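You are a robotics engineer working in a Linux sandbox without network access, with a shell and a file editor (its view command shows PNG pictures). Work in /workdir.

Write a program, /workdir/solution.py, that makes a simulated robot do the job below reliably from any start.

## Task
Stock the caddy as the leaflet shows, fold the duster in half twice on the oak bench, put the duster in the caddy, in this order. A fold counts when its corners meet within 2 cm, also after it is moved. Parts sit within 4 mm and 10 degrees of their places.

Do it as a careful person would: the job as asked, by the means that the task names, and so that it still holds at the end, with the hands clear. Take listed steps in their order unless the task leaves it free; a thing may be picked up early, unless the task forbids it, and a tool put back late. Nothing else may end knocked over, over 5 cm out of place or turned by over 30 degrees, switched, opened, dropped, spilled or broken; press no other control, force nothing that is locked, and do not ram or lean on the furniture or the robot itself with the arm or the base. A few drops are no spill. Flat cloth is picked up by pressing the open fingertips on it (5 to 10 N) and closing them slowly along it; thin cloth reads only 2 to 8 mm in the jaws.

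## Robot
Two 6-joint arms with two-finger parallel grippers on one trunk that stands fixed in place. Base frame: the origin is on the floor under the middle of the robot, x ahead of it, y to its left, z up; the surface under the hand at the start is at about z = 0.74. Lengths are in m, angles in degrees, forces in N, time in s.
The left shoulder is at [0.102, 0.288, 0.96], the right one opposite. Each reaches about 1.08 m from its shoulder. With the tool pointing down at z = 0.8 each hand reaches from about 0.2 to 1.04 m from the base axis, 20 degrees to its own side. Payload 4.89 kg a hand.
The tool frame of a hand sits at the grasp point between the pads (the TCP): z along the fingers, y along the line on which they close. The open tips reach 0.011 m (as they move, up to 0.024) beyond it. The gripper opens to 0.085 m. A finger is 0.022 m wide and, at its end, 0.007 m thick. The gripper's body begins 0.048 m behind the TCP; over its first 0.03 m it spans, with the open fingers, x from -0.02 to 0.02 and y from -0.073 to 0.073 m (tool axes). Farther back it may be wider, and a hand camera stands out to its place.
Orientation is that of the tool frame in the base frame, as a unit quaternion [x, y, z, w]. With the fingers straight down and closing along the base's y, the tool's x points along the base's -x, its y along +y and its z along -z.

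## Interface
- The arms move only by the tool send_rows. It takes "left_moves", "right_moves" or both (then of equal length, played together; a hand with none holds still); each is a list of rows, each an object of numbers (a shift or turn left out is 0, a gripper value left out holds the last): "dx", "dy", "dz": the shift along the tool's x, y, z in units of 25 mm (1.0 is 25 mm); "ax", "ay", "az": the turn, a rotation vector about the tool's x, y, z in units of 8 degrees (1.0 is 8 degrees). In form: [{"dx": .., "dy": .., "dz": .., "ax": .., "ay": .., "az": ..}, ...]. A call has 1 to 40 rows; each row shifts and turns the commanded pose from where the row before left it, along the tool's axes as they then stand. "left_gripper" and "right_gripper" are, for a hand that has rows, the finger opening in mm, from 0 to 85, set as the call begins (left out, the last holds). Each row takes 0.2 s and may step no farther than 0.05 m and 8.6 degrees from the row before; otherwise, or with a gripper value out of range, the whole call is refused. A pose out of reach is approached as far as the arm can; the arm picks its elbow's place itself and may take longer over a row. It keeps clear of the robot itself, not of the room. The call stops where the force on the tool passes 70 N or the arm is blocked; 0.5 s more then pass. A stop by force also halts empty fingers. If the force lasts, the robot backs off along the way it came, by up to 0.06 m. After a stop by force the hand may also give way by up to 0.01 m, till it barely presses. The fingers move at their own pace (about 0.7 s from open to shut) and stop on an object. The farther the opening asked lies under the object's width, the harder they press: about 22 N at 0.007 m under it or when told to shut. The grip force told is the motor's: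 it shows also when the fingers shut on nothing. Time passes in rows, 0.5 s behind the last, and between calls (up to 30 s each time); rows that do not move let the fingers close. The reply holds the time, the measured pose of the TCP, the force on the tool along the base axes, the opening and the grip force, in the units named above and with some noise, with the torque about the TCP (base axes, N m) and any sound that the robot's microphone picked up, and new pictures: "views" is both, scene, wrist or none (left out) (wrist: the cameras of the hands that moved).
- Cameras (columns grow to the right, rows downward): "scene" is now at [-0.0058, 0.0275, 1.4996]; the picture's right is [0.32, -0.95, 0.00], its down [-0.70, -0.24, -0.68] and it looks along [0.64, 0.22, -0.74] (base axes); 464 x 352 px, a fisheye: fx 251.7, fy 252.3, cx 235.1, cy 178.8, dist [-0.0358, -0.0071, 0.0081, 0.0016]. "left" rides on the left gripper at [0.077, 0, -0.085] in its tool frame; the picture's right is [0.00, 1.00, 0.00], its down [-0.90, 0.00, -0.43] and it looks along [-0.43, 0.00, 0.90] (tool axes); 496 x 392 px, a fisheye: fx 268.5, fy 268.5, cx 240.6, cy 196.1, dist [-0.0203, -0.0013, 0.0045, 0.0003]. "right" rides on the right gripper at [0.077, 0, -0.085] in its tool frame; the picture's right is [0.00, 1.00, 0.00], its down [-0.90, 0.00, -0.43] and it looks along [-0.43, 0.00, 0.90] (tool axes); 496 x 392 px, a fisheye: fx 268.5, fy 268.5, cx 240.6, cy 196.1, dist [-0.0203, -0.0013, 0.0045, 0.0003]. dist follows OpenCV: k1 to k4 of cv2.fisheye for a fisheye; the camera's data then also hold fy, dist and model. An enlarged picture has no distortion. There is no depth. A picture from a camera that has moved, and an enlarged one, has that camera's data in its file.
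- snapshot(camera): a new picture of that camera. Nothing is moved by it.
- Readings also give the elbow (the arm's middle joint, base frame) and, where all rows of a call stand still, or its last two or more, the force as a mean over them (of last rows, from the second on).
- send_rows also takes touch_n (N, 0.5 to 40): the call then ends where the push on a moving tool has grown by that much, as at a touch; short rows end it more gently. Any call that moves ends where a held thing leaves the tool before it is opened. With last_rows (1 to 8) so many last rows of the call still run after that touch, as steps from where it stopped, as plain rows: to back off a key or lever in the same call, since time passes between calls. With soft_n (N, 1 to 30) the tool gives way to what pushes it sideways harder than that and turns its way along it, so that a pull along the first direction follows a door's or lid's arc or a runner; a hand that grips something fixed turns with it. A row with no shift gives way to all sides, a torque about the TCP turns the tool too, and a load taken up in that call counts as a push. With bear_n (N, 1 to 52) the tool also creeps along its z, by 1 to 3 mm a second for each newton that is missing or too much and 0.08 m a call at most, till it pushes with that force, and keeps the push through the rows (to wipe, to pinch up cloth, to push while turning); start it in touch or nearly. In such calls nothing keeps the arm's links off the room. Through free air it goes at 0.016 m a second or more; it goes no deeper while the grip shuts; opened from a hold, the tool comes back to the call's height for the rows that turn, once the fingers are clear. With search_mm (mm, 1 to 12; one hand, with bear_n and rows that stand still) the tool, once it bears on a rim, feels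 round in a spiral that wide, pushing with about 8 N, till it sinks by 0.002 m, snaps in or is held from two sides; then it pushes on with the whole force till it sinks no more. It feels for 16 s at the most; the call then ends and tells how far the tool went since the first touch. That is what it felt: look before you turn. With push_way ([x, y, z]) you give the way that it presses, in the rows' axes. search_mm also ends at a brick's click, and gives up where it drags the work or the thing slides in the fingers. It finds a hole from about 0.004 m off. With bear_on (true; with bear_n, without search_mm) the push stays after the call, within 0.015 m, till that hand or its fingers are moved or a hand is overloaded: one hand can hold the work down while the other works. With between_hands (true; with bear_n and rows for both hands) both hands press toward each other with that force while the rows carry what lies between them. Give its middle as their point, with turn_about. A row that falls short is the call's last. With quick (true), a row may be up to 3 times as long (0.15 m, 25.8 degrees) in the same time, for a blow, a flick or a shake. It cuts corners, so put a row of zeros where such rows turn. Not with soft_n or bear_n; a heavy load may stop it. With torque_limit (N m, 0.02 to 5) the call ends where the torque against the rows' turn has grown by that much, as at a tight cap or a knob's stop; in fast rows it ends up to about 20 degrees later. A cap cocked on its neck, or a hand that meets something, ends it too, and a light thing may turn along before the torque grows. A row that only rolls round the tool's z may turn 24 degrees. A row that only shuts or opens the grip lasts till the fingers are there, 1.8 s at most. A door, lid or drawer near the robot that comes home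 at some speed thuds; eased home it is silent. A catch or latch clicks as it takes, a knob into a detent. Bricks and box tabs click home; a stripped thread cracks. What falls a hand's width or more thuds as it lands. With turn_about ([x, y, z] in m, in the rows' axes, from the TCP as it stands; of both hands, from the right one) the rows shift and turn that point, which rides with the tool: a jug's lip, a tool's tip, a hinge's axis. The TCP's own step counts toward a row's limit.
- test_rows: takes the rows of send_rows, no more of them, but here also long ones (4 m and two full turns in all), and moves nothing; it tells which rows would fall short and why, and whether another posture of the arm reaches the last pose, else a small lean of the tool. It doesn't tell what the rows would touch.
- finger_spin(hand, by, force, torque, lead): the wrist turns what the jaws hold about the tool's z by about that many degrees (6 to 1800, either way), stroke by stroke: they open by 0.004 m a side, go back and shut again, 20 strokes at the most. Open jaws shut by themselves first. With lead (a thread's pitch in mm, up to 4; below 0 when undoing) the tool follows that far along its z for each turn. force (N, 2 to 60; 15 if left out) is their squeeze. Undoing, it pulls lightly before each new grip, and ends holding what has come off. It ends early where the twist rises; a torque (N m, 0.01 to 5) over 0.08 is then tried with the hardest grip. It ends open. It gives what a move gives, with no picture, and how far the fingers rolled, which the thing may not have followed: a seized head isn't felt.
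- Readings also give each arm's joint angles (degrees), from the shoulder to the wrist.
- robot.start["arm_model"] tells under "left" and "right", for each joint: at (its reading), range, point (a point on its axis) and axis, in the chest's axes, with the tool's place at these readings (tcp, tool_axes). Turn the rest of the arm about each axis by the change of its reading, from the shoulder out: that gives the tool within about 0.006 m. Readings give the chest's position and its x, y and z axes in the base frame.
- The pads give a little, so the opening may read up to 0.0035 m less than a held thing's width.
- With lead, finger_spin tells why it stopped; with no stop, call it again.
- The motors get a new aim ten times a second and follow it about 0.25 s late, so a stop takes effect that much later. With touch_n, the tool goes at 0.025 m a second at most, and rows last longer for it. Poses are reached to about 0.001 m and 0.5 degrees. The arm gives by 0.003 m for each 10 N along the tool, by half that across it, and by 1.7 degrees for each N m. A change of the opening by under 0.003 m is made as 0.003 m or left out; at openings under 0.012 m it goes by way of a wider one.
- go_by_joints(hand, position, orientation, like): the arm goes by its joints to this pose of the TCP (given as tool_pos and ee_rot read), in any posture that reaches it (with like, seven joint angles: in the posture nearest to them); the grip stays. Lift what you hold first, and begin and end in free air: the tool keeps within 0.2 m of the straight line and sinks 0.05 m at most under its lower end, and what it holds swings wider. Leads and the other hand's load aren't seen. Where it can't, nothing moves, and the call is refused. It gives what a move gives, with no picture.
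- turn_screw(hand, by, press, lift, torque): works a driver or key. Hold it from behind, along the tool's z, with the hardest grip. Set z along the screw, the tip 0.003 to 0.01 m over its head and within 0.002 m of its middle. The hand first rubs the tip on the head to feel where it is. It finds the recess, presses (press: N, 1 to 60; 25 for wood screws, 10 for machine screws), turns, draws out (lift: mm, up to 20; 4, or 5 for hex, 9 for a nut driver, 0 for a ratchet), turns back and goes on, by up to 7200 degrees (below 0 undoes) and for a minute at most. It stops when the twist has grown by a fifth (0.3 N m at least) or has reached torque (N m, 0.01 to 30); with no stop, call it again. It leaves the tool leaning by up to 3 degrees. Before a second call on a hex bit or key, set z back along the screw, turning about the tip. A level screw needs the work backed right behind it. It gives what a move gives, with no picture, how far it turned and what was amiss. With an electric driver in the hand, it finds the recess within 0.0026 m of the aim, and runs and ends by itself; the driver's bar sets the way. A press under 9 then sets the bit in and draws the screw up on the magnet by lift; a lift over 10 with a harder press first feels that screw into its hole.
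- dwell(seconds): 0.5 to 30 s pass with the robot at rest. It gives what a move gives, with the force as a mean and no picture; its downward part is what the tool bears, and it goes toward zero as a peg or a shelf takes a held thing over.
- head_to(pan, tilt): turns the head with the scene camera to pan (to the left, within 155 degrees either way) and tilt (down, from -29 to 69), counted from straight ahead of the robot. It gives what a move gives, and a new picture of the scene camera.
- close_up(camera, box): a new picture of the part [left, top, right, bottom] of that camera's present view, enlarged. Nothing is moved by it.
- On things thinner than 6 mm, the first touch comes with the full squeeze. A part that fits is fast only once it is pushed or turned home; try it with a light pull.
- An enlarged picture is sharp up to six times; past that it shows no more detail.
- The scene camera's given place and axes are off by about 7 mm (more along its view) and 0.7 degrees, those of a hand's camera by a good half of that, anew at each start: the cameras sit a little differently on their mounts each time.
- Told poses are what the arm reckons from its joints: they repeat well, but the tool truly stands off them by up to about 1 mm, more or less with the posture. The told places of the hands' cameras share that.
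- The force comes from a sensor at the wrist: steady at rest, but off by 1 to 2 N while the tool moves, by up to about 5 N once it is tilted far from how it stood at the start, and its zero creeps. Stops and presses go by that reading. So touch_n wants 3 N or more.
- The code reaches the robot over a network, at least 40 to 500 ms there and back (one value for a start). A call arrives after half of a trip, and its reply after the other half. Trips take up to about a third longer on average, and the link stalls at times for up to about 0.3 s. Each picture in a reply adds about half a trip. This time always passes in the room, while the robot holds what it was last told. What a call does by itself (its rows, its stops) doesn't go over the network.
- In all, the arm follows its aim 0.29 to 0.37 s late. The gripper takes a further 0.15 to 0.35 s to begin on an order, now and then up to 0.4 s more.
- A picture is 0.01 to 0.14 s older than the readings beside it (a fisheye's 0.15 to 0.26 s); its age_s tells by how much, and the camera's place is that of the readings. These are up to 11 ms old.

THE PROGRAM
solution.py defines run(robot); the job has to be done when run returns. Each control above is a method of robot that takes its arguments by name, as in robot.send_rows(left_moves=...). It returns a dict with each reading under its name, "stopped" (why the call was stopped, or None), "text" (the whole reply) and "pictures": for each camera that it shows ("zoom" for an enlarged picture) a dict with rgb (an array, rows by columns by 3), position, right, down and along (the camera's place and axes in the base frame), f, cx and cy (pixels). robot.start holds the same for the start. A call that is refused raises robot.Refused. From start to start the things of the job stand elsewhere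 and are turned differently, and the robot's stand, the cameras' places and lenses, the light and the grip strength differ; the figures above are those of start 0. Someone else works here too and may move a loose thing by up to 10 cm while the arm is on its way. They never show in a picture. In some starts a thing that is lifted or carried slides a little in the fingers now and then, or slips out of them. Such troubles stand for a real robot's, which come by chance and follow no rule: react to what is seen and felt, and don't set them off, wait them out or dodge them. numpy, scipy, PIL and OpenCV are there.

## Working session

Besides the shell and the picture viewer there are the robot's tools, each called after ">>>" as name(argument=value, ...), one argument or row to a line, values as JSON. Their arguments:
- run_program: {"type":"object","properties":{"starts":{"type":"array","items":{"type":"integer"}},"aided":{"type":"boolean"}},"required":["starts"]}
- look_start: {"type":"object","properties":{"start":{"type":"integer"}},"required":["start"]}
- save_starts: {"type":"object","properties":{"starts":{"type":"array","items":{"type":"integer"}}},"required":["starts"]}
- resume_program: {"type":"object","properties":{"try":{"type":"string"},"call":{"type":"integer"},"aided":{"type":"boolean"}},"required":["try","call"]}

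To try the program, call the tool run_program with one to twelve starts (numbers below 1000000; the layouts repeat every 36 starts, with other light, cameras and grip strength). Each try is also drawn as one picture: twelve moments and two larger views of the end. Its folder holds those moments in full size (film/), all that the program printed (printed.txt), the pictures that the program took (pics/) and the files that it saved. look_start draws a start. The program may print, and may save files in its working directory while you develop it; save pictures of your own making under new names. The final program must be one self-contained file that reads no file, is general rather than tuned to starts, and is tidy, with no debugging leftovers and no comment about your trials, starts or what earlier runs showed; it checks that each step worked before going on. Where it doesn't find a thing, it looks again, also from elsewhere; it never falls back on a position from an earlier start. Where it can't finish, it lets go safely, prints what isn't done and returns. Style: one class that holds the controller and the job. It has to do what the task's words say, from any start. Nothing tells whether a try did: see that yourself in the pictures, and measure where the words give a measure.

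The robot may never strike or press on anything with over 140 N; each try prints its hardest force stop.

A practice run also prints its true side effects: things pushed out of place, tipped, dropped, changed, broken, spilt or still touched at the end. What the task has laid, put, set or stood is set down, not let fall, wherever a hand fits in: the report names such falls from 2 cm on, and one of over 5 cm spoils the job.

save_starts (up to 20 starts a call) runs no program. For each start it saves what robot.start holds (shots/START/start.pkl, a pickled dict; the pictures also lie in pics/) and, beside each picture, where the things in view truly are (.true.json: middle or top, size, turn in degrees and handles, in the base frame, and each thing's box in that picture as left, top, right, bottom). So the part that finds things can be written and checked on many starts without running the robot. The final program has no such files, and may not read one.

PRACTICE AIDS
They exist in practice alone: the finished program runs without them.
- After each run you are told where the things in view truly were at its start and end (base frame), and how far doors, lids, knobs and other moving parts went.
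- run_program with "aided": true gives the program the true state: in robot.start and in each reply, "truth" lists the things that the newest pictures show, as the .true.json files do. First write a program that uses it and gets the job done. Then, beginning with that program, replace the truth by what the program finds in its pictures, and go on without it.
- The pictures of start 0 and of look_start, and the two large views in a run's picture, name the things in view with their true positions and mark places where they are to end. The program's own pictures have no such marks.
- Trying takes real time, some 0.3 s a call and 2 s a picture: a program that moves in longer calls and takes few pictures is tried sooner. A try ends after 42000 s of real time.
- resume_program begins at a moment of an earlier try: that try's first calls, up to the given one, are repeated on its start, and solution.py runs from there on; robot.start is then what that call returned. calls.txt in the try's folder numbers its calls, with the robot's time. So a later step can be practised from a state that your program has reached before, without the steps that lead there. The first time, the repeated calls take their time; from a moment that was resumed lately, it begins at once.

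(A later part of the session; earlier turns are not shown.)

>>> run_program(
  starts=[111,114,116,117,121,122,123,124,135,140,142,143],
  aided=true,
)

```text
start 111: the program ran to its end; ended at 621 s after 303 calls; force stops 0; side effects: none; picture: runs/025_start111/film.png
truly, at the start (base frame, m): stubby brush middle [0.761, 0.426, 0.752], turned -92.0 degrees; air puffer middle [0.623, 0.42, 0.795], turned -4.0 degrees; cleaner bottle middle [0.509, 0.29, 0.754], turned -2.0 degrees; swab tube middle [0.555, 0.484, 0.783], turned 78.0 degrees; duster middle [0.614, 0.088, 0.759], its own corners [[0.54, 0.021, 0.741], [0.505, 0.121, 0.741], [0.723, 0.087, 0.759], [0.638, 0.004, 0.741]], 26% lying open; oak bench top [0.728, 0.08, 0.74], turned -90.0 degrees; caddy top [0.571, -0.225, 0.746], turned -90.0 degrees; cleaning job board middle [0.598, 0.415, 0.744], turned -90.0 degrees; caddy middle [0.598, -0.225, 0.755], turned -90.0 degrees; leaflet middle [0.891, 0.15, 0.873], turned -87.0 degrees
truly, at the end (base frame, m): stubby brush middle [0.724, -0.165, 0.791], turned -111.0 degrees; air puffer middle [0.719, -0.216, 0.8], turned -6.0 degrees; cleaner bottle middle [0.714, -0.27, 0.79], turned -51.0 degrees; swab tube middle [0.71, -0.318, 0.788], turned -63.0 degrees; duster middle [0.614, 0.088, 0.759], its own corners [[0.54, 0.021, 0.741], [0.505, 0.121, 0.741], [0.723, 0.087, 0.759], [0.638, 0.004, 0.741]], 26% lying open; oak bench top [0.728, 0.08, 0.74], turned -90.0 degrees; caddy top [0.589, -0.229, 0.746], turned -95.0 degrees; caddy middle [0.616, -0.232, 0.755], turned -95.0 degrees; cleaning job board middle [0.598, 0.415, 0.744], turned -90.0 degrees; leaflet middle [0.891, 0.15, 0.873], turned -87.0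 degrees
truly, parts that move: door lever turns from 0 (shut) to 40 (open) degrees: -0 at the start, -0 to -0 on the way, -0 at the end

start 114: the program ran to its end; ended at 585 s after 270 calls; force stops 0; side effects: none; picture: runs/025_start114/film.png
truly, at the start (base frame, m): stubby brush middle [0.576, 0.358, 0.786], turned -56.0 degrees; air puffer middle [0.782, 0.34, 0.761], turned -98.0 degrees; cleaner bottle middle [0.584, 0.277, 0.785], turned -105.0 degrees; swab tube middle [0.646, 0.244, 0.783], turned 160.0 degrees; duster middle [0.662, -0.008, 0.764], its own corners [[0.608, -0.057, 0.741], [0.565, 0.022, 0.746], [0.688, -0.027, 0.798], [0.68, -0.11, 0.741]], 19% lying open; caddy top [0.571, -0.325, 0.746], turned -90.0 degrees; caddy middle [0.598, -0.325, 0.755], turned -90.0 degrees; cleaning job board middle [0.598, 0.315, 0.744], turned -90.0 degrees
truly, at the end (base frame, m): stubby brush middle [0.753, -0.274, 0.791], turned -56.0 degrees; air puffer middle [0.742, -0.324, 0.8], turned 111.0 degrees; cleaner bottle middle [0.73, -0.376, 0.79], turned 123.0 degrees; swab tube middle [0.646, 0.244, 0.783], turned 160.0 degrees; duster middle [0.662, -0.008, 0.764], its own corners [[0.608, -0.057, 0.741], [0.565, 0.022, 0.746], [0.688, -0.027, 0.798], [0.68, -0.11, 0.741]], 19% lying open; oak bench top [0.728, -0.02, 0.74], turned -90.0 degrees; caddy top [0.611, -0.321, 0.746], turned -102.0 degrees; caddy middle [0.637, -0.326, 0.755], turned -102.0 degrees; leaflet middle [0.924, 0.064, 0.873], turned -90.0 degrees; cleaning job board middle [0.598, 0.315, 0.744], turned -90.0 degrees
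truly, parts that move: door lever turns from 0 (shut) to 40 (open) degrees: -0 at the start, -0 to -0 on the way, -0 at the end

start 116: the program ran to its end; ended at 804 s after 373 calls; force stops 0; side effects: none; picture: runs/025_start116/film.png
truly, at the start (base frame, m): stubby brush middle [0.528, 0.537, 0.786], turned 50.0 degrees; air puffer middle [0.572, 0.336, 0.761], turned 5.0 degrees; cleaner bottle middle [0.675, 0.351, 0.754], turned 4.0 degrees; swab tube middle [0.49, 0.469, 0.783], turned 165.0 degrees; duster middle [0.618, 0.153, 0.762], its own corners [[0.561, 0.091, 0.752], [0.531, 0.193, 0.741], [0.643, 0.113, 0.79], [0.689, 0.073, 0.741]], 19% lying open; oak bench top [0.678, 0.13, 0.74], turned -90.0 degrees; caddy top [0.521, -0.175, 0.746], turned -90.0 degrees; cleaning job board middle [0.548, 0.465, 0.744], turned -90.0 degrees; caddy middle [0.548, -0.175, 0.755], turned -90.0 degrees; leaflet middle [0.802, 0.177, 0.873], turned -93.0 degrees
truly, at the end (base frame, m): stubby brush middle [0.65, -0.102, 0.791], turned -100.0 degrees; air puffer middle [0.494, 0.252, 0.786], turned 173.0 degrees; cleaner bottle middle [0.649, -0.208, 0.79], turned -157.0 degrees; swab tube middle [0.649, -0.257, 0.788], turned 152.0 degrees; duster middle [0.618, 0.153, 0.762], its own corners [[0.561, 0.091, 0.752], [0.531, 0.193, 0.741], [0.643, 0.113, 0.79], [0.689, 0.073, 0.741]], 19% lying open; caddy top [0.521, -0.177, 0.746], turned -91.0 degrees; cleaning job board middle [0.548, 0.465, 0.744], turned -90.0 degrees; leaflet middle [0.802, 0.177, 0.873], turned -93.0 degrees; caddy middle [0.548, -0.178, 0.755], turned -91.0 degrees

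start 117: the program ran to its end; ended at 834 s after 358 calls; force stops 0; side effects: none; picture: runs/025_start117/film.png
truly, at the start (base frame, m): stubby brush middle [0.659, 0.195, 0.752], turned 180.0 degrees; air puffer middle [0.654, 0.305, 0.795], turned 57.0 degrees; cleaner bottle middle [0.558, 0.201, 0.754], turned 2.0 degrees; swab tube middle [0.433, 0.262, 0.783], turned 98.0 degrees; duster middle [0.592, 0.032, 0.761], its own corners [[0.512, -0.005, 0.741], [0.499, 0.084, 0.741], [0.596, 0.001, 0.781], [0.633, -0.048, 0.741]], 21% lying open; oak bench top [0.678, -0.02, 0.74], turned -90.0 degrees; caddy top [0.521, -0.325, 0.746], turned -90.0 degrees; cleaning job board middle [0.548, 0.315, 0.744], turned -90.0 degrees; caddy middle [0.548, -0.325, 0.755], turned -90.0 degrees; leaflet middle [0.844, 0.063, 0.873], turned -93.0 degrees
truly, at the end (base frame, m): stubby brush middle [0.694, -0.272, 0.791], turned 55.0 degrees; air puffer middle [0.684, -0.323, 0.8], turned 37.0 degrees; cleaner bottle middle [0.673, -0.376, 0.79], turned -41.0 degrees; swab tube middle [0.664, -0.423, 0.788], turned -29.0 degrees; duster middle [0.587, 0.026, 0.759], its own corners [[0.482, 0.003, 0.741], [0.498, 0.084, 0.741], [0.59, -0.007, 0.775], [0.631, -0.057, 0.741]], 22% lying open; oak bench top [0.678, -0.02, 0.74], turned -90.0 degrees; caddy top [0.553, -0.322, 0.746], turned -101.0 degrees; caddy middle [0.579, -0.327, 0.755], turned -101.0 degrees; cleaning job board middle [0.548, 0.315, 0.744], turned -90.0 degrees; leaflet middle [0.844, 0.063, 0.873], turned -93.0 degrees
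truly, parts that move: door lever turns from 0 (shut) to 40 (open) degrees: -0 at the start, -0 to -0 on the way, -0 at the end

start 121: the program ran to its end; ended at 831 s after 423 calls; force stops 0; side effects: none; picture: runs/025_start121/film.png
truly, at the start (base frame, m): stubby brush middle [0.537, 0.244, 0.786], turned -151.0 degrees; air puffer middle [0.497, 0.119, 0.761], turned -23.0 degrees; cleaner bottle middle [0.43, 0.313, 0.785], turned 53.0 degrees; swab tube middle [0.387, 0.247, 0.749], turned -93.0 degrees; duster middle [0.571, -0.045, 0.763], its own corners [[0.525, -0.095, 0.741], [0.488, -0.007, 0.741], [0.573, -0.06, 0.797], [0.589, -0.136, 0.741]], 19% lying open; oak bench top [0.678, -0.07, 0.74], turned -90.0 degrees; caddy top [0.521, -0.375, 0.746], turned -90.0 degrees; cleaning job board middle [0.548, 0.265, 0.744], turned -90.0 degrees; caddy middle [0.548, -0.375, 0.755], turned -90.0 degrees; leaflet middle [0.837, 0.036, 0.873], turned -95.0 degrees
truly, at the end (base frame, m): stubby brush middle [0.649, -0.298, 0.791], turned 41.0 degrees; air puffer middle [0.676, -0.374, 0.791], turned 41.0 degrees; cleaner bottle middle [0.65, -0.405, 0.79], turned -69.0 degrees; swab tube middle [0.651, -0.452, 0.788], turned -4.0 degrees; duster middle [0.571, -0.045, 0.763], its own corners [[0.525, -0.095, 0.741], [0.488, -0.007, 0.741], [0.573, -0.06, 0.797], [0.589, -0.136, 0.741]], 19% lying open; oak bench top [0.678, -0.07, 0.74], turned -90.0 degrees; caddy top [0.521, -0.375, 0.746], turned -90.0 degrees; caddy middle [0.548, -0.375, 0.755], turned -90.0 degrees; cleaning job board middle [0.548, 0.265, 0.744], turned -90.0 degrees

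start 122: the program ran to its end; ended at 1443 s after 610 calls; force stops 0; side effects: none; picture: runs/025_start122/film.png
truly, at the start (base frame, m): stubby brush middle [0.528, 0.395, 0.786], turned -60.0 degrees; air puffer middle [0.636, 0.39, 0.795], turned 160.0 degrees; cleaner bottle middle [0.815, 0.394, 0.754], turned 90.0 degrees; swab tube middle [0.555, 0.347, 0.783], turned -6.0 degrees; duster middle [0.695, 0.109, 0.759], its own corners [[0.634, 0.093, 0.741], [0.598, 0.156, 0.741], [0.695, 0.086, 0.774], [0.718, 0.04, 0.741]], 20% lying open; oak bench top [0.778, 0.08, 0.74], turned -90.0 degrees; caddy top [0.621, -0.225, 0.746], turned -90.0 degrees; caddy middle [0.648, -0.225, 0.755], turned -90.0 degrees; cleaning job board middle [0.648, 0.415, 0.744], turned -90.0 degrees; leaflet middle [0.923, 0.061, 0.873], turned -86.0 degrees
truly, at the end (base frame, m): stubby brush middle [0.58, 0.011, 0.777], turned -51.0 degrees; air puffer middle [0.561, -0.074, 0.761], turned -164.0 degrees; cleaner bottle middle [0.772, -0.284, 0.79], turned 107.0 degrees; swab tube middle [0.764, -0.332, 0.788], turned -1.0 degrees; duster middle [0.695, 0.109, 0.759], its own corners [[0.634, 0.093, 0.741], [0.598, 0.156, 0.741], [0.695, 0.086, 0.774], [0.718, 0.04, 0.741]], 20% lying open; oak bench top [0.778, 0.08, 0.74], turned -90.0 degrees; caddy top [0.649, -0.234, 0.746], turned -99.0 degrees; caddy middle [0.676, -0.239, 0.755], turned -99.0 degrees; leaflet middle [0.923, 0.061, 0.873], turned -86.0 degrees; cleaning job board middle [0.648, 0.415, 0.744], turned -90.0 degrees
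truly, parts that move: door lever turns from 0 (shut) to 40 (open) degrees: -0 at the start, -0 to -0 on the way, -0 at the end

start 123: the program ran to its end; ended at 537 s after 249 calls; force stops 0; side effects: none; picture: runs/025_start123/film.png
truly, at the start (base frame, m): stubby brush middle [0.723, 0.307, 0.786], turned 64.0 degrees; air puffer middle [0.72, 0.376, 0.795], turned -174.0 degrees; cleaner bottle middle [0.446, 0.268, 0.754], turned -90.0 degrees; swab tube middle [0.653, 0.326, 0.783], turned -20.0 degrees; duster middle [0.619, -0.028, 0.762], its own corners [[0.572, -0.074, 0.741], [0.526, 0.012, 0.741], [0.651, -0.052, 0.796], [0.702, -0.116, 0.741]], 20% lying open; oak bench top [0.728, -0.02, 0.74], turned -90.0 degrees; caddy top [0.571, -0.325, 0.746], turned -90.0 degrees; cleaning job board middle [0.611, 0.31, 0.744], turned -90.0 degrees; caddy middle [0.598, -0.325, 0.755], turned -90.0 degrees; leaflet middle [0.885, 0.005, 0.873], turned -94.0 degrees
truly, at the end (base frame, m): stubby brush middle [0.731, -0.272, 0.791], turned 59.0 degrees; air puffer middle [0.724, -0.324, 0.8], turned 43.0 degrees; cleaner bottle middle [0.717, -0.377, 0.79], turned -17.0 degrees; swab tube middle [0.653, 0.326, 0.783], turned -20.0 degrees; duster middle [0.619, -0.028, 0.762], its own corners [[0.572, -0.074, 0.741], [0.526, 0.012, 0.741], [0.651, -0.052, 0.796], [0.702, -0.116, 0.741]], 20% lying open; oak bench top [0.728, -0.02, 0.74], turned -90.0 degrees; caddy top [0.593, -0.33, 0.746], turned -98.0 degrees; caddy middle [0.62, -0.334, 0.755], turned -98.0 degrees; leaflet middle [0.885, 0.005, 0.873], turned -94.0 degrees; cleaning job board middle [0.611, 0.31, 0.744], turned -90.0 degrees
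truly, parts that move: door lever turns from 0 (shut) to 40 (open) degrees: -0 at the start, -0 to -0 on the way, -0 at the end

start 124: the program ran to its end; ended at 866 s after 394 calls; force stops 0; side effects: none; picture: runs/025_start124/film.png
truly, at the start (base frame, m): stubby brush middle [0.658, 0.366, 0.786], turned -165.0 degrees; air puffer middle [0.795, 0.353, 0.761], turned -57.0 degrees; cleaner bottle middle [0.63, 0.204, 0.754], turned -180.0 degrees; swab tube middle [0.59, 0.306, 0.783], turned -77.0 degrees; duster middle [0.626, 0.029, 0.762], its own corners [[0.571, -0.007, 0.741], [0.544, 0.078, 0.743], [0.606, 0.006, 0.792], [0.704, -0.039, 0.744]], 20% lying open; oak bench top [0.728, -0.02, 0.74], turned -90.0 degrees; caddy top [0.571, -0.325, 0.746], turned -90.0 degrees; cleaning job board middle [0.598, 0.315, 0.744], turned -90.0 degrees; caddy middle [0.598, -0.325, 0.755], turned -90.0 degrees; leaflet middle [0.894, -0.029, 0.873], turned -84.0 degrees
truly, at the end (base frame, m): stubby brush middle [0.708, -0.243, 0.791], turned 136.0 degrees; air puffer middle [0.709, -0.295, 0.8], turned -78.0 degrees; cleaner bottle middle [0.71, -0.349, 0.79], turned -122.0 degrees; swab tube middle [0.59, 0.306, 0.783], turned -77.0 degrees; duster middle [0.626, 0.029, 0.762], its own corners [[0.571, -0.007, 0.741], [0.544, 0.078, 0.743], [0.606, 0.006, 0.792], [0.704, -0.039, 0.744]], 20% lying open; oak bench top [0.728, -0.02, 0.74], turned -90.0 degrees; caddy top [0.58, -0.322, 0.746], turned -89.0 degrees; caddy middle [0.607, -0.322, 0.755], turned -89.0 degrees; cleaning job board middle [0.598, 0.315, 0.744], turned -90.0 degrees
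truly, parts that move: door lever turns from 0 (shut) to 40 (open) degrees: -0 at the start, -0 to -0 on the way, -0 at the end

start 135: the program ran to its end; ended at 1275 s after 623 calls; force stops 0; side effects: none; picture: runs/025_start135/film.png
truly, at the start (base frame, m): stubby brush middle [0.504, 0.293, 0.752], turned -81.0 degrees; air puffer middle [0.66, 0.433, 0.795], turned -175.0 degrees; cleaner bottle middle [0.551, 0.423, 0.785], turned -169.0 degrees; swab tube middle [0.648, 0.38, 0.783], turned -95.0 degrees; duster middle [0.694, 0.062, 0.76], its own corners [[0.633, 0.027, 0.741], [0.594, 0.104, 0.741], [0.71, 0.025, 0.783], [0.744, -0.017, 0.741]], 21% lying open; oak bench top [0.778, 0.03, 0.74], turned -90.0 degrees; caddy top [0.621, -0.275, 0.746], turned -90.0 degrees; cleaning job board middle [0.673, 0.364, 0.744], turned -90.0 degrees; caddy middle [0.648, -0.275, 0.755], turned -90.0 degrees
truly, at the end (base frame, m): stubby brush middle [0.823, -0.252, 0.791], turned 143.0 degrees; air puffer middle [0.805, -0.3, 0.8], turned -113.0 degrees; cleaner bottle middle [0.786, -0.35, 0.79], turned 44.0 degrees; swab tube middle [0.769, -0.395, 0.788], turned 115.0 degrees; duster middle [0.694, 0.062, 0.76], its own corners [[0.633, 0.027, 0.741], [0.594, 0.104, 0.741], [0.71, 0.025, 0.783], [0.744, -0.017, 0.741]], 21% lying open; oak bench top [0.778, 0.03, 0.74], turned -90.0 degrees; caddy top [0.675, -0.278, 0.746], turned -110.0 degrees; caddy middle [0.701, -0.288, 0.755], turned -110.0 degrees; leaflet middle [0.975, 0.111, 0.873], turned -92.0 degrees; cleaning job board middle [0.673, 0.364, 0.744], turned -90.0 degrees

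start 140: the program ran to its end; ended at 299 s after 147 calls; force stops 0; side effects: care brush on the floor; picture: runs/025_start140/film.png
truly, at the start (base frame, m): stubby brush middle [0.759, 0.378, 0.752], turned -108.0 degrees; air puffer middle [0.475, 0.509, 0.795], turned -154.0 degrees; cleaner bottle middle [0.507, 0.423, 0.785], turned -124.0 degrees; swab tube middle [0.581, 0.51, 0.783], turned -35.0 degrees; duster middle [0.645, 0.172, 0.759], its own corners [[0.595, 0.13, 0.741], [0.547, 0.207, 0.742], [0.634, 0.152, 0.78], [0.736, 0.114, 0.748]], 20% lying open; oak bench top [0.728, 0.13, 0.74], turned -90.0 degrees; caddy top [0.571, -0.175, 0.746], turned -90.0 degrees; cleaning job board middle [0.598, 0.465, 0.744], turned -90.0 degrees; caddy middle [0.598, -0.175, 0.755], turned -90.0 degrees
truly, at the end (base frame, m): stubby brush middle [0.219, 0.197, 0.012], turned -169.0 degrees; air puffer middle [0.475, 0.509, 0.795], turned -154.0 degrees; cleaner bottle middle [0.507, 0.423, 0.785], turned -124.0 degrees; swab tube middle [0.581, 0.51, 0.783], turned -35.0 degrees; duster middle [0.645, 0.172, 0.759], its own corners [[0.595, 0.13, 0.741], [0.547, 0.207, 0.742], [0.634, 0.152, 0.78], [0.736, 0.114, 0.748]], 20% lying open; oak bench top [0.728, 0.13, 0.74], turned -90.0 degrees; caddy top [0.587, -0.174, 0.746], turned -90.0 degrees; caddy middle [0.614, -0.174, 0.755], turned -90.0 degrees; leaflet middle [0.902, 0.141, 0.873], turned -94.0 degrees; cleaning job board middle [0.598, 0.465, 0.744], turned -90.0 degrees
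truly, parts that move: door lever turns from 0 (shut) to 40 (open) degrees: -0 at the start, -0 to -0 on the way, -0 at the end

start 142: the program ran to its end; ended at 665 s after 318 calls; force stops 0; side effects: none; picture: runs/025_start142/film.png
truly, at the start (base frame, m): stubby brush middle [0.665, 0.318, 0.786], turned 171.0 degrees; air puffer middle [0.471, 0.326, 0.761], turned -81.0 degrees; cleaner bottle middle [0.748, 0.296, 0.785], turned -105.0 degrees; swab tube middle [0.616, 0.304, 0.783], turned -176.0 degrees; duster middle [0.676, -0.06, 0.76], its own corners [[0.623, -0.116, 0.741], [0.58, -0.017, 0.741], [0.688, -0.099, 0.795], [0.734, -0.141, 0.741]], 20% lying open; oak bench top [0.778, -0.07, 0.74], turned -90.0 degrees; caddy top [0.621, -0.375, 0.746], turned -90.0 degrees; cleaning job board middle [0.648, 0.265, 0.744], turned -90.0 degrees; caddy middle [0.648, -0.375, 0.755], turned -90.0 degrees
truly, at the end (base frame, m): stubby brush middle [0.78, -0.32, 0.791], turned -13.0 degrees; air puffer middle [0.772, -0.372, 0.8], turned 103.0 degrees; cleaner bottle middle [0.764, -0.425, 0.79], turned 114.0 degrees; swab tube middle [0.616, 0.304, 0.783], turned -176.0 degrees; duster middle [0.676, -0.06, 0.76], its own corners [[0.623, -0.116, 0.741], [0.58, -0.017, 0.741], [0.688, -0.099, 0.795], [0.734, -0.141, 0.741]], 20% lying open; oak bench top [0.778, -0.07, 0.74], turned -90.0 degrees; caddy top [0.641, -0.376, 0.746], turned -99.0 degrees; caddy middle [0.668, -0.381, 0.755], turned -99.0 degrees; leaflet middle [0.968, -0.076, 0.873], turned -93.0 degrees
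truly, parts that move: door lever turns from 0 (shut) to 40 (open) degrees: -0 at the start, -0 to -0 on the way, -0 at the end

start 143: the program ran to its end; ended at 551 s after 265 calls; force stops 0; side effects: none; picture: runs/025_start143/film.png
truly, at the start (base frame, m): stubby brush middle [0.579, 0.375, 0.786], turned -170.0 degrees; air puffer middle [0.518, 0.221, 0.761], turned -175.0 degrees; cleaner bottle middle [0.546, 0.325, 0.785], turned 121.0 degrees; swab tube middle [0.423, 0.413, 0.783], turned 36.0 degrees; duster middle [0.589, 0.041, 0.761], its own corners [[0.536, 0.006, 0.741], [0.49, 0.078, 0.748], [0.599, 0.012, 0.79], [0.641, -0.037, 0.741]], 20% lying open; oak bench top [0.678, 0.03, 0.74], turned -90.0 degrees; caddy top [0.521, -0.275, 0.746], turned -90.0 degrees; cleaning job board middle [0.541, 0.365, 0.744], turned -90.0 degrees; caddy middle [0.548, -0.275, 0.755], turned -90.0 degrees; leaflet middle [0.841, 0.149, 0.873], turned -86.0 degrees
truly, at the end (base frame, m): stubby brush middle [0.676, -0.214, 0.791], turned 84.0 degrees; air puffer middle [0.67, -0.266, 0.8], turned -83.0 degrees; cleaner bottle middle [0.665, -0.319, 0.79], turned -9.0 degrees; swab tube middle [0.66, -0.367, 0.788], turned -99.0 degrees; duster middle [0.589, 0.041, 0.761], its own corners [[0.536, 0.006, 0.741], [0.49, 0.078, 0.748], [0.599, 0.012, 0.79], [0.641, -0.037, 0.741]], 20% lying open; oak bench top [0.678, 0.03, 0.74], turned -90.0 degrees; caddy top [0.54, -0.277, 0.746], turned -96.0 degrees; caddy middle [0.567, -0.28, 0.755], turned -96.0 degrees; cleaning job board middle [0.541, 0.365, 0.744], turned -90.0 degrees; leaflet middle [0.841, 0.149, 0.873], turned -86.0 degrees
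```

```bash
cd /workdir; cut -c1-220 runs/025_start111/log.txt
```

```text
CADDY [ 0.601 -0.223  0.   ] [0.598, -0.225, 0.755] t 6 real 6 c 3 w 1
CAL right True [-3.3, -4.9, -0.9] [-0.1   0.12 -0.07] caddy [ 0.5985 -0.2252  0.2134] [0.598, -0.225, 0.755] t 22 real 20 c 11 w 5
CAL left True [0.3, -0.0, 3.1] [0.09 0.02 0.1 ] caddy [ 0.5984 -0.2249 -0.1493] [0.598, -0.225, 0.755] t 43 real 39 c 20 w 9
MAP edge-caddy -0.1895 work [0.5769 0.1117 0.74  ] board [0.5994 0.4261] [0.598, 0.415, 0.744] t 49 real 45 c 24 w 11
SCAN left [0.5969 0.3917] 0.22 t 49 real 45 c 24 w 11
  LOC brush c [764.8, 424.9, 744.1] tilt 90 hd -8 q [0.62 0.59] tot 1467 ERR [3.8, -1.1, -7.9] truetilt 90 0.4s
  LOC air puffer c [623.1, 419.8, 794.9] tilt 0 hd 0 q [0.61 0.64] tot 2059 ERR [0.1, -0.2, -0.1] truetilt 0 0.3s
  LOC cleaner bottle c [508.9, 288.6, 754.4] tilt 90 hd -91 q [0.38 0.69] tot 2878 ERR [-0.1, -1.4, 0.4] truetilt 90 0.4s
  LOC swab tube c [555.2, 483.7, 784.4] tilt 0 hd 0 q [0.64 0.74] tot 1354 ERR [0.2, -0.3, 1.4] truetilt 0 0.2s
SCAN left [0.7673 0.4246] 0.075 t 56 real 53 c 28 w 13
  LOC brush c [761.2, 425.4, 750.3] tilt 90 hd -2 q [0.68 0.61] tot 2187 ERR [0.2, -0.6, -1.7] truetilt 90 0.5s
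PICK brush ('left', 90, np.float64(0.0164), 0.0238, array([ 0.764,  0.426,  0.768, -2.406, -0.117, -0.112])) t 73 real 69 c 37 w 16
   truth: stubby brush [0.592, -0.036, 0.777] tilt 88 yaw 154.0 c 39
   truth: stubby brush [0.591, -0.035, 0.752] tilt 89 yaw 154.0 c 40
RELEASE left [   0.5902   -0.0382    0.7687 -115.0664    0.659     1.0981] [-1.1, 0.0, 0.8] 0.0238 t 82 real 78 c 40 w 16
SCAN right [ 0.5889 -0.0383] 0.075 t 85 real 80 c 42 w 16
  LOC brush c [591.6, -35.1, 750.2] tilt 90 hd -115 q [0.62 0.55] tot 1834 ERR [0.6, -0.1, -1.8] truetilt 90 0.6s
PICK brush ('right', 40, np.float64(0.0224), 0.0212, array([   0.583,   -0.053,    0.766, -114.757,  -21.117,  -45.111])) t 108 real 98 c 52 w 19
   truth: stubby brush [0.589, -0.038, 0.801] tilt 0 yaw -123.0 c 54
   truth: stubby brush [0.589, -0.038, 0.778] tilt 0 yaw -123.0 c 55
RELEASE right [  0.5756  -0.0441   0.7966  23.8402 -36.6053 -16.3359] [1.0, 1.0, 0.9] 0.0212 t 118 real 110 c 55 w 19
SCAN right [ 0.5889 -0.0383] 0.075 t 121 real 112 c 57 w 19
  LOC brush c [589.7, -37.5, 774.2] tilt 0 hd 0 q [0.78 0.68] tot 1712 ERR [0.7, 0.5, -2.8] truetilt 0 0.7s
PICK brush ('right', 0, np.float64(-0.0002), 0.0238, array([ 0.59 , -0.037,  0.786, 24.125, -0.072,  0.336])) t 138 real 124 c 66 w 22
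   truth: stubby brush [0.589, -0.038, 0.903] tilt 1 yaw -123.0 c 67
   truth: stubby brush [0.734, -0.15, 0.909] tilt 4 yaw -147.0 c 68
   truth: stubby brush [0.7, -0.149, 0.83] tilt 0 yaw -106.0 c 70
   truth: stubby brush [0.7, -0.149, 0.792] tilt 0 yaw -106.0 c 71
TOUCH -0.0034 [-0.2, -0.4, 0.9] 41.0
RELEASE right [ 0.7005 -0.1486  0.8004 41.2194 -0.1476  0.0669] [-0.2, -0.4, 0.9] 0.0238 t 148 real 134 c 71 w 23
INSERT brush True t 151 real 136 c 73 w 23
CADDY [ 0.5974 -0.2259  0.    ] [0.598, -0.225, 0.755] t 154 real 139 c 75 w 24
seated brush 0.66
seated air puffer -1.0
seated cleaner bottle -0.49
seated swab tube -0.44
SCAN left [0.6231 0.4198] 0.075 t 154 real 139 c 75 w 24
  LOC air puffer c [623.3, 420.0, 795.0] tilt 0 hd 0 q [0.85 0.9 ] tot 3024 ERR [0.3, -0.0, 0.0] truetilt 0 0.6s
PICK air puffer ('left', 0, np.float64(0.0008), 0.0356, array([ 0.624,  0.42 ,  0.8  , 12.06 ,  0.078,  0.354])) t 173 real 156 c 85 w 27
   truth: air puffer [0.588, -0.037, 0.806] tilt 1 yaw -45.0 c 87
   truth: air puffer [0.588, -0.038, 0.786] tilt 1 yaw -45.0 c 88
RELEASE left [  0.589   -0.0387   0.791  -28.9621  -0.1396  -0.0823] [-1.1, -0.3, 0.8] 0.0353 t 181 real 164 c 88 w 27
SCAN right [ 0.5889 -0.0383] 0.075 t 184 real 166 c 90 w 27
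  LOC air puffer c [588.4, -37.6, 786.4] tilt 0 hd 0 q [0.94 0.95] tot 3085 ERR [0.4, 0.4, 0.4] truetilt 0 1.0s
PICK air puffer ('right', 0, np.float64(0.001), 0.0349, array([ 0.588, -0.037,  0.791, 24.013, -0.088, -0.136])) t 205 real 183 c 100 w 30
   truth: air puffer [0.588, -0.037, 0.906] tilt 0 yaw -45.0 c 101
   truth: air puffer [0.732, -0.202, 0.913] tilt 3 yaw -69.0 c 102
   truth: air puffer [0.7, -0.201, 0.835] tilt 0 yaw -2.0 c 104
   truth: air puffer [0.7, -0.201, 0.8] tilt 0 yaw -2.0 c 105
TOUCH 0.0002 [-1.1, -0.9, 7.8] 67.0
RELEASE right [ 0.7002 -0.2003  0.8052 66.9988 -0.0955 -0.0632] [-1.1, -0.9, 7.8] 0.0349 t 216 real 194 c 105 w 31
INSERT air puffer True t 219 real 196 c 107 w 31
CADDY [ 0.5984 -0.2249  0.    ] [0.598, -0.225, 0.755] t 223 real 199 c 109 w 32
seated brush 0.62
seated air puffer 0.78
seated cleaner bottle -0.47
seated swab tube -0.51
SCAN left [0.5089 0.2846] 0.075 t 223 real 199 c 109 w 32
  LOC cleaner bottle c [509.4, 288.2, 753.4] tilt 90 hd -92 q [0.69 0.75] tot 2507 ERR [0.4, -1.8, -0.6] truetilt 90 0.6s
PICK cleaner bottle ('right', 40, np.float64(0.0202), 0.0277, array([  0.511,   0.269,   0.767, -91.521,  -1.335, -50.178])) t 248 real 218 c 120 w 35
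   truth: cleaner bottle [0.529, 0.192, 0.797] tilt 1 yaw 51.0 c 122
   truth: cleaner bottle [0.529, 0.193, 0.776] tilt 1 yaw 51.0 c 123
RELEASE right [  0.5186   0.1838   0.7972  41.1121 -30.258  -26.2071] [0.8, 1.6, 0.4] 0.0277 t 257 real 227 c 123 w 35
SCAN left [0.5289 0.1917] 0.075 t 260 real 229 c 125 w 35
  LOC cleaner bottle c [530.2, 191.5, 777.1] tilt 0 hd 0 q [0.51 0.71] tot 1599 ERR [0.2, -0.5, 1.1] truetilt 0 0.5s
PICK cleaner bottle ('right', 0, np.float64(-0.0007), 0.0277, array([ 0.531,  0.191,  0.79 , 40.348,  0.147, -0.068])) t 286 real 248 c 136 w 38
   truth: cleaner bottle [0.53, 0.191, 0.897] tilt 0 yaw 51.0 c 137
   truth: cleaner bottle [0.732, -0.255, 0.904] tilt 3 yaw 10.0 c 138
   truth: cleaner bottle [0.701, -0.255, 0.825] tilt 1 yaw -47.0 c 140
   truth: cleaner bottle [0.701, -0.254, 0.79] tilt 0 yaw -48.0 c 141
TOUCH 0.0012 [0.3, 0.3, 0.9] -58.0
RELEASE right [  0.7006  -0.2548   0.8045 -58.1537  -0.1558  -0.0445] [0.3, 0.3, 0.9] 0.0277 t 298 real 260 c 141 w 39
INSERT cleaner bottle True t 301 real 263 c 143 w 39
CADDY [ 0.5974 -0.2259  0.    ] [0.598, -0.225, 0.755] t 305 real 266 c 145 w 40
seated brush 0.66
seated air puffer 0.74
seated cleaner bottle 0.36
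seated swab tube -0.44
SCAN left [0.5552 0.4837] 0.075 t 305 real 266 c 145 w 40
  LOC swab tube c [554.9, 484.0, 784.1] tilt 0 hd 0 q [0.83 0.86] tot 1565 ERR [-0.1, 0.0, 1.1] truetilt 0 0.5s
PICK swab tube ('left', 0, np.float64(-0.0), 0.0184, array([ 0.555,  0.484,  0.8  , 19.   ,  0.132, -0.094])) t 323 real 281 c 155 w 43
   truth: swab tube [0.529, 0.192, 0.795] tilt 0 yaw 45.0 c 157
   truth: swab tube [0.528, 0.192, 0.774] tilt 0 yaw 45.0 c 158
RELEASE left [  0.5284   0.1916   0.7909 -14.0085  -0.0997   0.1277] [-0.6, -0.9, 1.0] 0.0184 t 330 real 289 c 158 w 43
SCAN left [0.5289 0.1917] 0.075 t 332 real 291 c 160 w 43
  LOC swab tube c [528.6, 191.0, 773.6] tilt 0 hd 0 q [0.63 0.79] tot 1194 ERR [-0.4, -1.0, -0.4] truetilt 0 0.3s
PICK swab tube ('right', 0, np.float64(0.0), 0.0184, array([ 0.53 ,  0.19 ,  0.79 , 40.71 , -0.012,  0.362])) t 353 real 309 c 170 w 46
   truth: swab tube [0.529, 0.19, 0.896] tilt 1 yaw 45.0 c 171
   truth: swab tube [0.736, -0.303, 0.901] tilt 3 yaw 5.0 c 172
   truth: swab tube [0.701, -0.303, 0.824] tilt 0 yaw -58.0 c 174
   truth: swab tube [0.701, -0.303, 0.802] tilt 0 yaw -57.0 c 175
TOUCH 0.013 [-0.4, 0.4, 1.4] -62.0
   truth: swab tube [0.701, -0.303, 0.788] tilt 0 yaw -57.0 c 176
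STOP c 176 stopped in row 3 (right hand): it sank and bears again, or is held from two sides; the commanded pose is now the measured one
SEARCH 136] chest position: [0.0001, 0.0, 0.9599] chest axes: [[1.0, 0.0, 0.0], [0.0, 1.0, 0.0], [0.0, 0.0, 1.0]] head pan, tilt: [8.3, 50.5] stopped in row 3 (right hand): it sank and bears again, or is held from two si
RELEASE right [  0.7003  -0.3027   0.8037 -61.8489   0.1966  -0.1178] [-0.7, 0.0, 1.0] 0.0184 t 368 real 326 c 176 w 47
INSERT swab tube True t 371 real 329 c 178 w 47
CADDY [ 0.5564 -0.2269  0.    ] [0.598, -0.225, 0.755] t 374 real 333 c 180 w 48
seated brush -0.02
seated air puffer -0.67
seated cleaner bottle -0.12
seated swab tube 0.05
SCAN right [ 0.6994 -0.1499] 0.075 t 374 real 333 c 180 w 48
  LOC brush c [701.2, -149.3, 790.0] tilt 0 hd 0 q [0.72 0.61] tot 1789 ERR [1.2, -0.3, -1.0] truetilt 0 0.5s
PICK brush ('right', 0, np.float64(-0.0001), 0.0241, array([ 0.7  , -0.149,  0.802, 56.206, -0.054,  0.101])) t 391 real 348 c 189 w 51
   truth: stubby brush [0.701, -0.149, 0.901] tilt 0 yaw -106.0 c 190
   truth: stubby brush [0.693, -0.151, 0.907] tilt 4 yaw -162.0 c 191
   truth: stubby brush [0.507, -0.226, 1.086] tilt 11 yaw -162.0 c 193
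CADDY [ 0.5974 -0.2259  0.    ] [0.598, -0.225, 0.755] t 398 real 358 c 194 w 53
   truth: stubby brush [0.734, -0.151, 0.908] tilt 4 yaw -162.0 c 196
   truth: stubby brush [0.701, -0.149, 0.829] tilt 1 yaw -106.0 c 198
   truth: stubby brush [0.702, -0.149, 0.792] tilt 0 yaw -106.0 c 199
TOUCH -0.0016 [-1.4, 0.1, 6.5] 56.0
RELEASE right [ 0.7013 -0.1492  0.8023 56.1045 -0.1618  0.3036] [-1.4, 0.1, 6.5] 0.0241 t 409 real 370 c 199 w 54
INSERT brush True t 412 real 373 c 201 w 54
CADDY [ 0.5564 -0.2269  0.    ] [0.599, -0.225, 0.755] t 416 real 377 c 203 w 55
seated brush -0.01
seated air puffer -0.67
seated cleaner bottle -0.09
seated swab tube 0.06
SCAN right [ 0.7007 -0.1488] 0.075 t 416 real 377 c 203 w 55
  LOC brush c [705.1, -177.2, 782.0] tilt 90 hd 98 q [0.73 0.34] tot 1937 ERR [4.1, -28.2, -9.0] truetilt 0 0.5s
RELEASE right [  0.7052  -0.1751   0.8151 -81.8865  -0.1617  -0.0115] [-0.4, 0.6, 0.7] 0.0425 t 431 real 390 c 211 w 58
PICK brush None t 433 real 393 c 213 w 58
SCAN right [ 0.7048 -0.1747] 0.075 t 433 real 393 c 213 w 58
  LOC brush c [704.7, -178.4, 784.8] tilt 90 hd 96 q [0.7  0.45] tot 2242 ERR [2.7, -29.4, -6.2] truetilt 0 0.5s
   truth: air puffer [0.706, -0.207, 0.801] tilt 7 yaw -3.0 c 221
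RELEASE right [  0.7038  -0.1757   0.8002 -84.7323   0.2316   0.2539] [-0.5, 0.6, 0.0] 0.0122 t 451 real 410 c 221 w 60
   truth: air puffer [0.703, -0.202, 0.8] tilt 0 yaw 0.0 c 222
PICK brush None t 454 real 413 c 223 w 60
SCAN right [ 0.7045 -0.1759] 0.075 t 454 real 413 c 223 w 60
  LOC brush c [705.9, -179.7, 786.4] tilt 90 hd 95 q [0.7  0.49] tot 2317 ERR [1.9, -28.7, -4.6] truetilt 0 0.4s
   truth: stubby brush [0.707, -0.153, 0.791] tilt 0 yaw -107.0 c 231
   truth: air puffer [0.708, -0.209, 0.801] tilt 7 yaw -3.0 c 231
RELEASE right [  0.7054  -0.1777   0.8022 -85.3799   0.0777   0.0842] [-0.9, 0.2, 0.4] 0.0115 t 472 real 428 c 231 w 62
   truth: air puffer [0.705, -0.204, 0.8] tilt 0 yaw -1.0 c 232
PICK brush None t 475 real 430 c 233 w 62
SCAN right [ 0.7057 -0.1772] 0.075 t 475 real 430 c 233 w 62
  LOC brush c [708.8, -181.7, 784.9] tilt 90 hd 94 q [0.71 0.49] tot 2283 ERR [1.8, -28.7, -6.1] truetilt 0 0.9s
   truth: stubby brush [0.71, -0.155, 0.791] tilt 0 yaw -108.0 c 241
   truth: air puffer [0.711, -0.21, 0.801] tilt 6 yaw -5.0 c 241
   truth: caddy [0.606, -0.227, 0.755] tilt 0 yaw -92.0 c 241
RELEASE right [  0.7094  -0.1787   0.801  -85.8658   0.       0.    ] [-0.3, 0.4, 0.3] 0.0115 t 493 real 446 c 241 w 64
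   truth: air puffer [0.708, -0.206, 0.8] tilt 0 yaw -2.0 c 242
PICK brush None t 496 real 448 c 243 w 64
SCAN right [ 0.7086 -0.1792] 0.075 t 496 real 448 c 243 w 64
  LOC brush c [711.3, -183.4, 785.6] tilt 90 hd 94 q [0.71 0.49] tot 2312 ERR [1.3, -28.4, -5.4] truetilt 0 0.5s
   truth: air puffer [0.713, -0.212, 0.801] tilt 7 yaw -6.0 c 251
RELEASE right [  0.7109  -0.1805   0.8008 -86.2734   0.       0.    ] [-0.3, 0.8, 0.4] 0.0115 t 513 real 463 c 251 w 66
   truth: air puffer [0.71, -0.208, 0.8] tilt 0 yaw -3.0 c 252
PICK brush None t 516 real 465 c 253 w 66
SCAN right [ 0.7111 -0.1809] 0.075 t 516 real 465 c 253 w 66
  LOC brush c [713.5, -185.0, 785.4] tilt 90 hd 93 q [0.71 0.47] tot 2263 ERR [1.5, -29.0, -5.6] truetilt 0 0.6s
   truth: air puffer [0.714, -0.213, 0.801] tilt 7 yaw -6.0 c 261
RELEASE right [  0.7131  -0.1821   0.8004 -86.5973  -0.1667   0.1571] [-0.7, 0.6, -0.1] 0.0122 t 534 real 480 c 261 w 68
   truth: air puffer [0.711, -0.209, 0.8] tilt 0 yaw -3.0 c 262
PICK brush None t 537 real 483 c 263 w 68
SCAN right [ 0.7134 -0.1825] 0.075 t 537 real 483 c 263 w 68
  LOC brush c [715.5, -186.2, 784.3] tilt 90 hd 94 q [0.71 0.47] tot 2264 ERR [1.5, -29.2, -6.7] truetilt 0 0.5s
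   truth: air puffer [0.717, -0.215, 0.801] tilt 7 yaw -6.0 c 271
RELEASE right [  0.7149  -0.1839   0.7992 -86.0278  -0.0782  -0.0838] [-0.7, 1.3, -0.1] 0.0115 t 555 real 497 c 271 w 70
   truth: air puffer [0.713, -0.211, 0.8] tilt 0 yaw -3.0 c 272
PICK brush None t 558 real 500 c 273 w 70
SCAN right [ 0.7153 -0.1837] 0.075 t 558 real 500 c 273 w 70
  LOC brush c [717.3, -188.0, 786.4] tilt 90 hd 93 q [0.7  0.47] tot 2265 ERR [1.3, -29.0, -4.6] truetilt 0 0.5s
   truth: air puffer [0.717, -0.216, 0.801] tilt 6 yaw -6.0 c 281
RELEASE right [  0.7163  -0.1853   0.8014 -87.5691   0.0827  -0.0793] [-0.2, 0.8, 0.9] 0.0122 t 576 real 516 c 281 w 72
   truth: air puffer [0.715, -0.212, 0.8] tilt 0 yaw -4.0 c 282
PICK brush None t 579 real 519 c 283 w 72
SCAN right [ 0.7172 -0.1855] 0.075 t 579 real 519 c 283 w 72
  LOC brush c [718.7, -189.5, 785.3] tilt 90 hd 92 q [0.7 0.5] tot 2307 ERR [0.7, -28.5, -5.7] truetilt 0 0.6s
   truth: stubby brush [0.722, -0.163, 0.791] tilt 0 yaw -111.0 c 291
   truth: air puffer [0.72, -0.218, 0.801] tilt 5 yaw -8.0 c 291
RELEASE right [  0.7194  -0.1871   0.802  -88.2172  -0.0025   0.162 ] [0.2, 0.9, 0.0] 0.0119 t 597 real 535 c 291 w 74
   truth: air puffer [0.718, -0.215, 0.8] tilt 0 yaw -6.0 c 292
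PICK brush None t 600 real 537 c 293 w 74
SCAN right [ 0.7186 -0.187 ] 0.075 t 600 real 537 c 293 w 74
  LOC brush c [722.3, -191.6, 785.2] tilt 90 hd 91 q [0.7  0.48] tot 2246 ERR [0.3, -28.6, -5.8] truetilt 0 0.6s
   truth: air puffer [0.723, -0.22, 0.801] tilt 6 yaw -9.0 c 301
RELEASE right [  0.7221  -0.1887   0.8004 -88.8655   0.0818  -0.0802] [-0.1, 1.0, 0.5] 0.0115 t 618 real 553 c 301 w 76
   truth: air puffer [0.719, -0.216, 0.8] tilt 0 yaw -6.0 c 302
PICK brush None t 621 real 556 c 303 w 76
TROUBLE the brush could not be brought to its hole
```

```bash
cd /workdir && cut -c1-220 runs/025_start140/log.txt
```

```text
CADDY [ 0.591 -0.177  0.   ] [0.598, -0.175, 0.755] t 6 real 6 c 3 w 1
CAL right True [1.3, 6.1, -1.2] [-0.06 -0.18  0.  ] caddy [ 0.5992 -0.1754  0.3171] [0.598, -0.175, 0.755] t 22 real 19 c 11 w 5
CAL left True [-1.6, 1.5, 1.9] [-0.01  0.39  0.19] caddy [ 0.5987 -0.1757 -0.0123] [0.598, -0.175, 0.755] t 43 real 38 c 20 w 9
MAP edge-caddy -0.1895 work [0.5772 0.1618 0.74  ] board [0.5987 0.4643] [0.598, 0.465, 0.744] t 50 real 44 c 24 w 11
SCAN left [0.5972 0.4418] 0.22 t 50 real 44 c 24 w 11
  LOC brush c [759.9, 377.3, 747.2] tilt 90 hd -24 q [0.7  0.62] tot 1652 ERR [0.9, -0.7, -4.8] truetilt 90 0.4s
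  LOC air puffer c [475.3, 508.7, 795.0] tilt 0 hd 0 q [0.83 0.82] tot 3998 ERR [0.3, -0.3, -0.0] truetilt 0 0.4s
  LOC cleaner bottle c [507.2, 422.0, 786.9] tilt 0 hd 0 q [0.21 0.51] tot 1234 ERR [0.2, -1.0, 1.9] truetilt 0 0.3s
  LOC swab tube c [581.4, 509.2, 782.9] tilt 0 hd 0 q [0.8  0.88] tot 1571 ERR [0.4, -0.8, -0.1] truetilt 0 0.3s
SCAN left [0.7621 0.3763] 0.075 t 57 real 53 c 28 w 13
  LOC brush c [760.8, 379.2, 747.1] tilt 90 hd -21 q [0.68 0.49] tot 1894 ERR [1.8, 1.2, -4.9] truetilt 90 0.6s
PICK brush ('left', 90, np.float64(0.0156), 0.0242, array([  0.763,   0.378,   0.768, -21.563,  -0.091,   0.134])) t 75 real 69 c 37 w 16
   truth: stubby brush [0.507, 0.308, 0.752] tilt 90 yaw 57.0 c 39
STOP c 39 stopped in row 12 (left hand): the held thing left the tool; the commanded pose is now the measured one
SHORT c 39 {'left': [0.109, 0.197, 0.122]}
   truth: stubby brush [0.378, 0.148, 0.607] tilt 109 yaw -95.0 c 40
SCAN left [0.6383 0.2695] 0.075 t 80 real 73 c 40 w 16
   truth: stubby brush [0.219, 0.197, 0.012] tilt 90 yaw -169.0 c 41
  LOC brush c [621.0, 158.7, 838.2] tilt 167 hd 123 q [0. 0.] tot 0 ERR [402.0, -38.3, 826.2] truetilt 90 0.4s
SCAN left [0.5972 0.4418] 0.22 t 87 real 80 c 44 w 18
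  LOC brush c [894.2, 422.5, 780.9] tilt 90 hd 96 q [0.45 0.44] tot 732 ERR [675.2, 225.5, 768.9] truetilt 90 0.4s
SCAN left [0.8939 0.4249] 0.075 t 95 real 89 c 48 w 20
   truth: leaflet [0.902, 0.141, 0.873] tilt 0 yaw -94.0 c 51
  LOC brush c [956.9, 320.3, 758.6] tilt 90 hd 38 q [0.22 0.23] tot 373 ERR [737.9, 123.3, 746.6] truetilt 90 0.5s
SCAN left [0.5972 0.1618] 0.22 t 102 real 97 c 52 w 22
  LOC brush c [703.5, -134.0, 759.7] tilt 78 hd 95 q [0.31 0.35] tot 975 ERR [484.5, -331.0, 747.7] truetilt 90 0.4s
SCAN right [ 0.7033 -0.1316] 0.075 t 110 real 105 c 56 w 24
  LOC brush c [701.1, -179.7, 769.4] tilt 73 hd 95 q [0.48 0.22] tot 1102 ERR [482.1, -376.7, 757.4] truetilt 90 0.9s
   truth: caddy [0.609, -0.174, 0.755] tilt 0 yaw -90.0 c 66
RELEASE right [  0.7014  -0.1779   0.7947 -85.3799  -0.1619  -0.0065] [-0.3, 0.6, 4.5] 0.0121 t 134 real 126 c 66 w 27
PICK brush None t 137 real 128 c 68 w 27
SCAN right [ 0.7009 -0.1773] 0.075 t 137 real 128 c 68 w 27
  LOC brush c [711.1, -178.1, 773.3] tilt 68 hd 98 q [0.46 0.23] tot 1092 ERR [492.1, -375.1, 761.3] truetilt 90 0.8s
RELEASE right [  0.7112  -0.1754   0.7947 -82.1347  -0.0864   0.0753] [-0.9, 0.3, 4.3] 0.0121 t 156 real 146 c 77 w 30
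PICK brush None t 160 real 149 c 79 w 30
SCAN right [ 0.7108 -0.1758] 0.075 t 160 real 149 c 79 w 30
  LOC brush c [711.0, -178.0, 772.8] tilt 71 hd 95 q [0.45 0.22] tot 1130 ERR [492.0, -375.0, 760.8] truetilt 90 0.9s
   truth: caddy [0.615, -0.174, 0.755] tilt 0 yaw -90.0 c 87
RELEASE right [  0.7113  -0.1748   0.7947 -84.8096  -0.0773  -0.0847] [-0.4, 0.0, 4.4] 0.0125 t 179 real 166 c 87 w 32
PICK brush None t 183 real 169 c 89 w 32
SCAN right [ 0.7108 -0.1757] 0.075 t 183 real 169 c 89 w 32
  LOC brush c [718.4, -118.9, 763.8] tilt 69 hd -96 q [0.33 0.43] tot 1108 ERR [499.4, -315.9, 751.8] truetilt 90 1.5s
RELEASE right [ 0.7188 -0.1216  0.7928 84.3238  0.008   0.1619] [0.2, -0.3, 1.6] 0.0425 t 200 real 185 c 97 w 35
PICK brush None t 203 real 189 c 99 w 35
SCAN right [ 0.7181 -0.1212] 0.075 t 203 real 189 c 99 w 35
  LOC brush c [718.6, -126.9, 763.9] tilt 71 hd 95 q [0.47 0.19] tot 1050 ERR [499.6, -323.9, 751.9] truetilt 90 0.7s
RELEASE right [  0.7193  -0.1247   0.7927 -85.218   -0.0843   0.0776] [0.1, -0.2, 3.2] 0.0421 t 220 real 203 c 107 w 38
PICK brush None t 223 real 205 c 109 w 38
SCAN right [ 0.7184 -0.1245] 0.075 t 223 real 205 c 109 w 38
  LOC brush c [722.0, -187.2, 751.1] tilt 90 hd 90 q [0.4  0.25] tot 931 ERR [503.0, -384.2, 739.1] truetilt 90 1.2s
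PICK brush None t 236 real 218 c 116 w 41
SCAN right [ 0.722  -0.1847] 0.075 t 236 real 218 c 116 w 41
  LOC brush c [717.0, -177.9, 772.2] tilt 70 hd 94 q [0.46 0.22] tot 1172 ERR [498.0, -374.9, 760.2] truetilt 90 0.8s
RELEASE right [  0.7182  -0.1751   0.7948 -85.8658   0.162    0.0058] [2.4, 0.5, 4.7] 0.0121 t 256 real 235 c 125 w 44
PICK brush None t 259 real 238 c 127 w 44
SCAN right [ 0.7168 -0.1756] 0.075 t 259 real 238 c 127 w 44
  LOC brush c [718.2, -116.2, 760.5] tilt 69 hd -95 q [0.35 0.42] tot 1128 ERR [499.2, -313.2, 748.5] truetilt 90 0.8s
RELEASE right [ 0.7182 -0.1189  0.7926 85.0561  0.0844  0.0775] [-0.2, 0.4, 2.0] 0.0425 t 276 real 253 c 135 w 47
PICK brush None t 279 real 256 c 137 w 47
SCAN right [ 0.718  -0.1186] 0.075 t 279 real 256 c 137 w 47
  LOC brush c [718.3, -126.9, 764.6] tilt 73 hd 94 q [0.44 0.2 ] tot 1026 ERR [499.3, -323.9, 752.6] truetilt 90 0.8s
RELEASE right [  0.7199  -0.1238   0.7929 -85.8658  -0.2459   0.0722] [-0.3, -0.2, 2.1] 0.0417 t 296 real 270 c 145 w 50
PICK brush None t 299 real 273 c 147 w 50
TROUBLE the brush could not be brought to its hole
```

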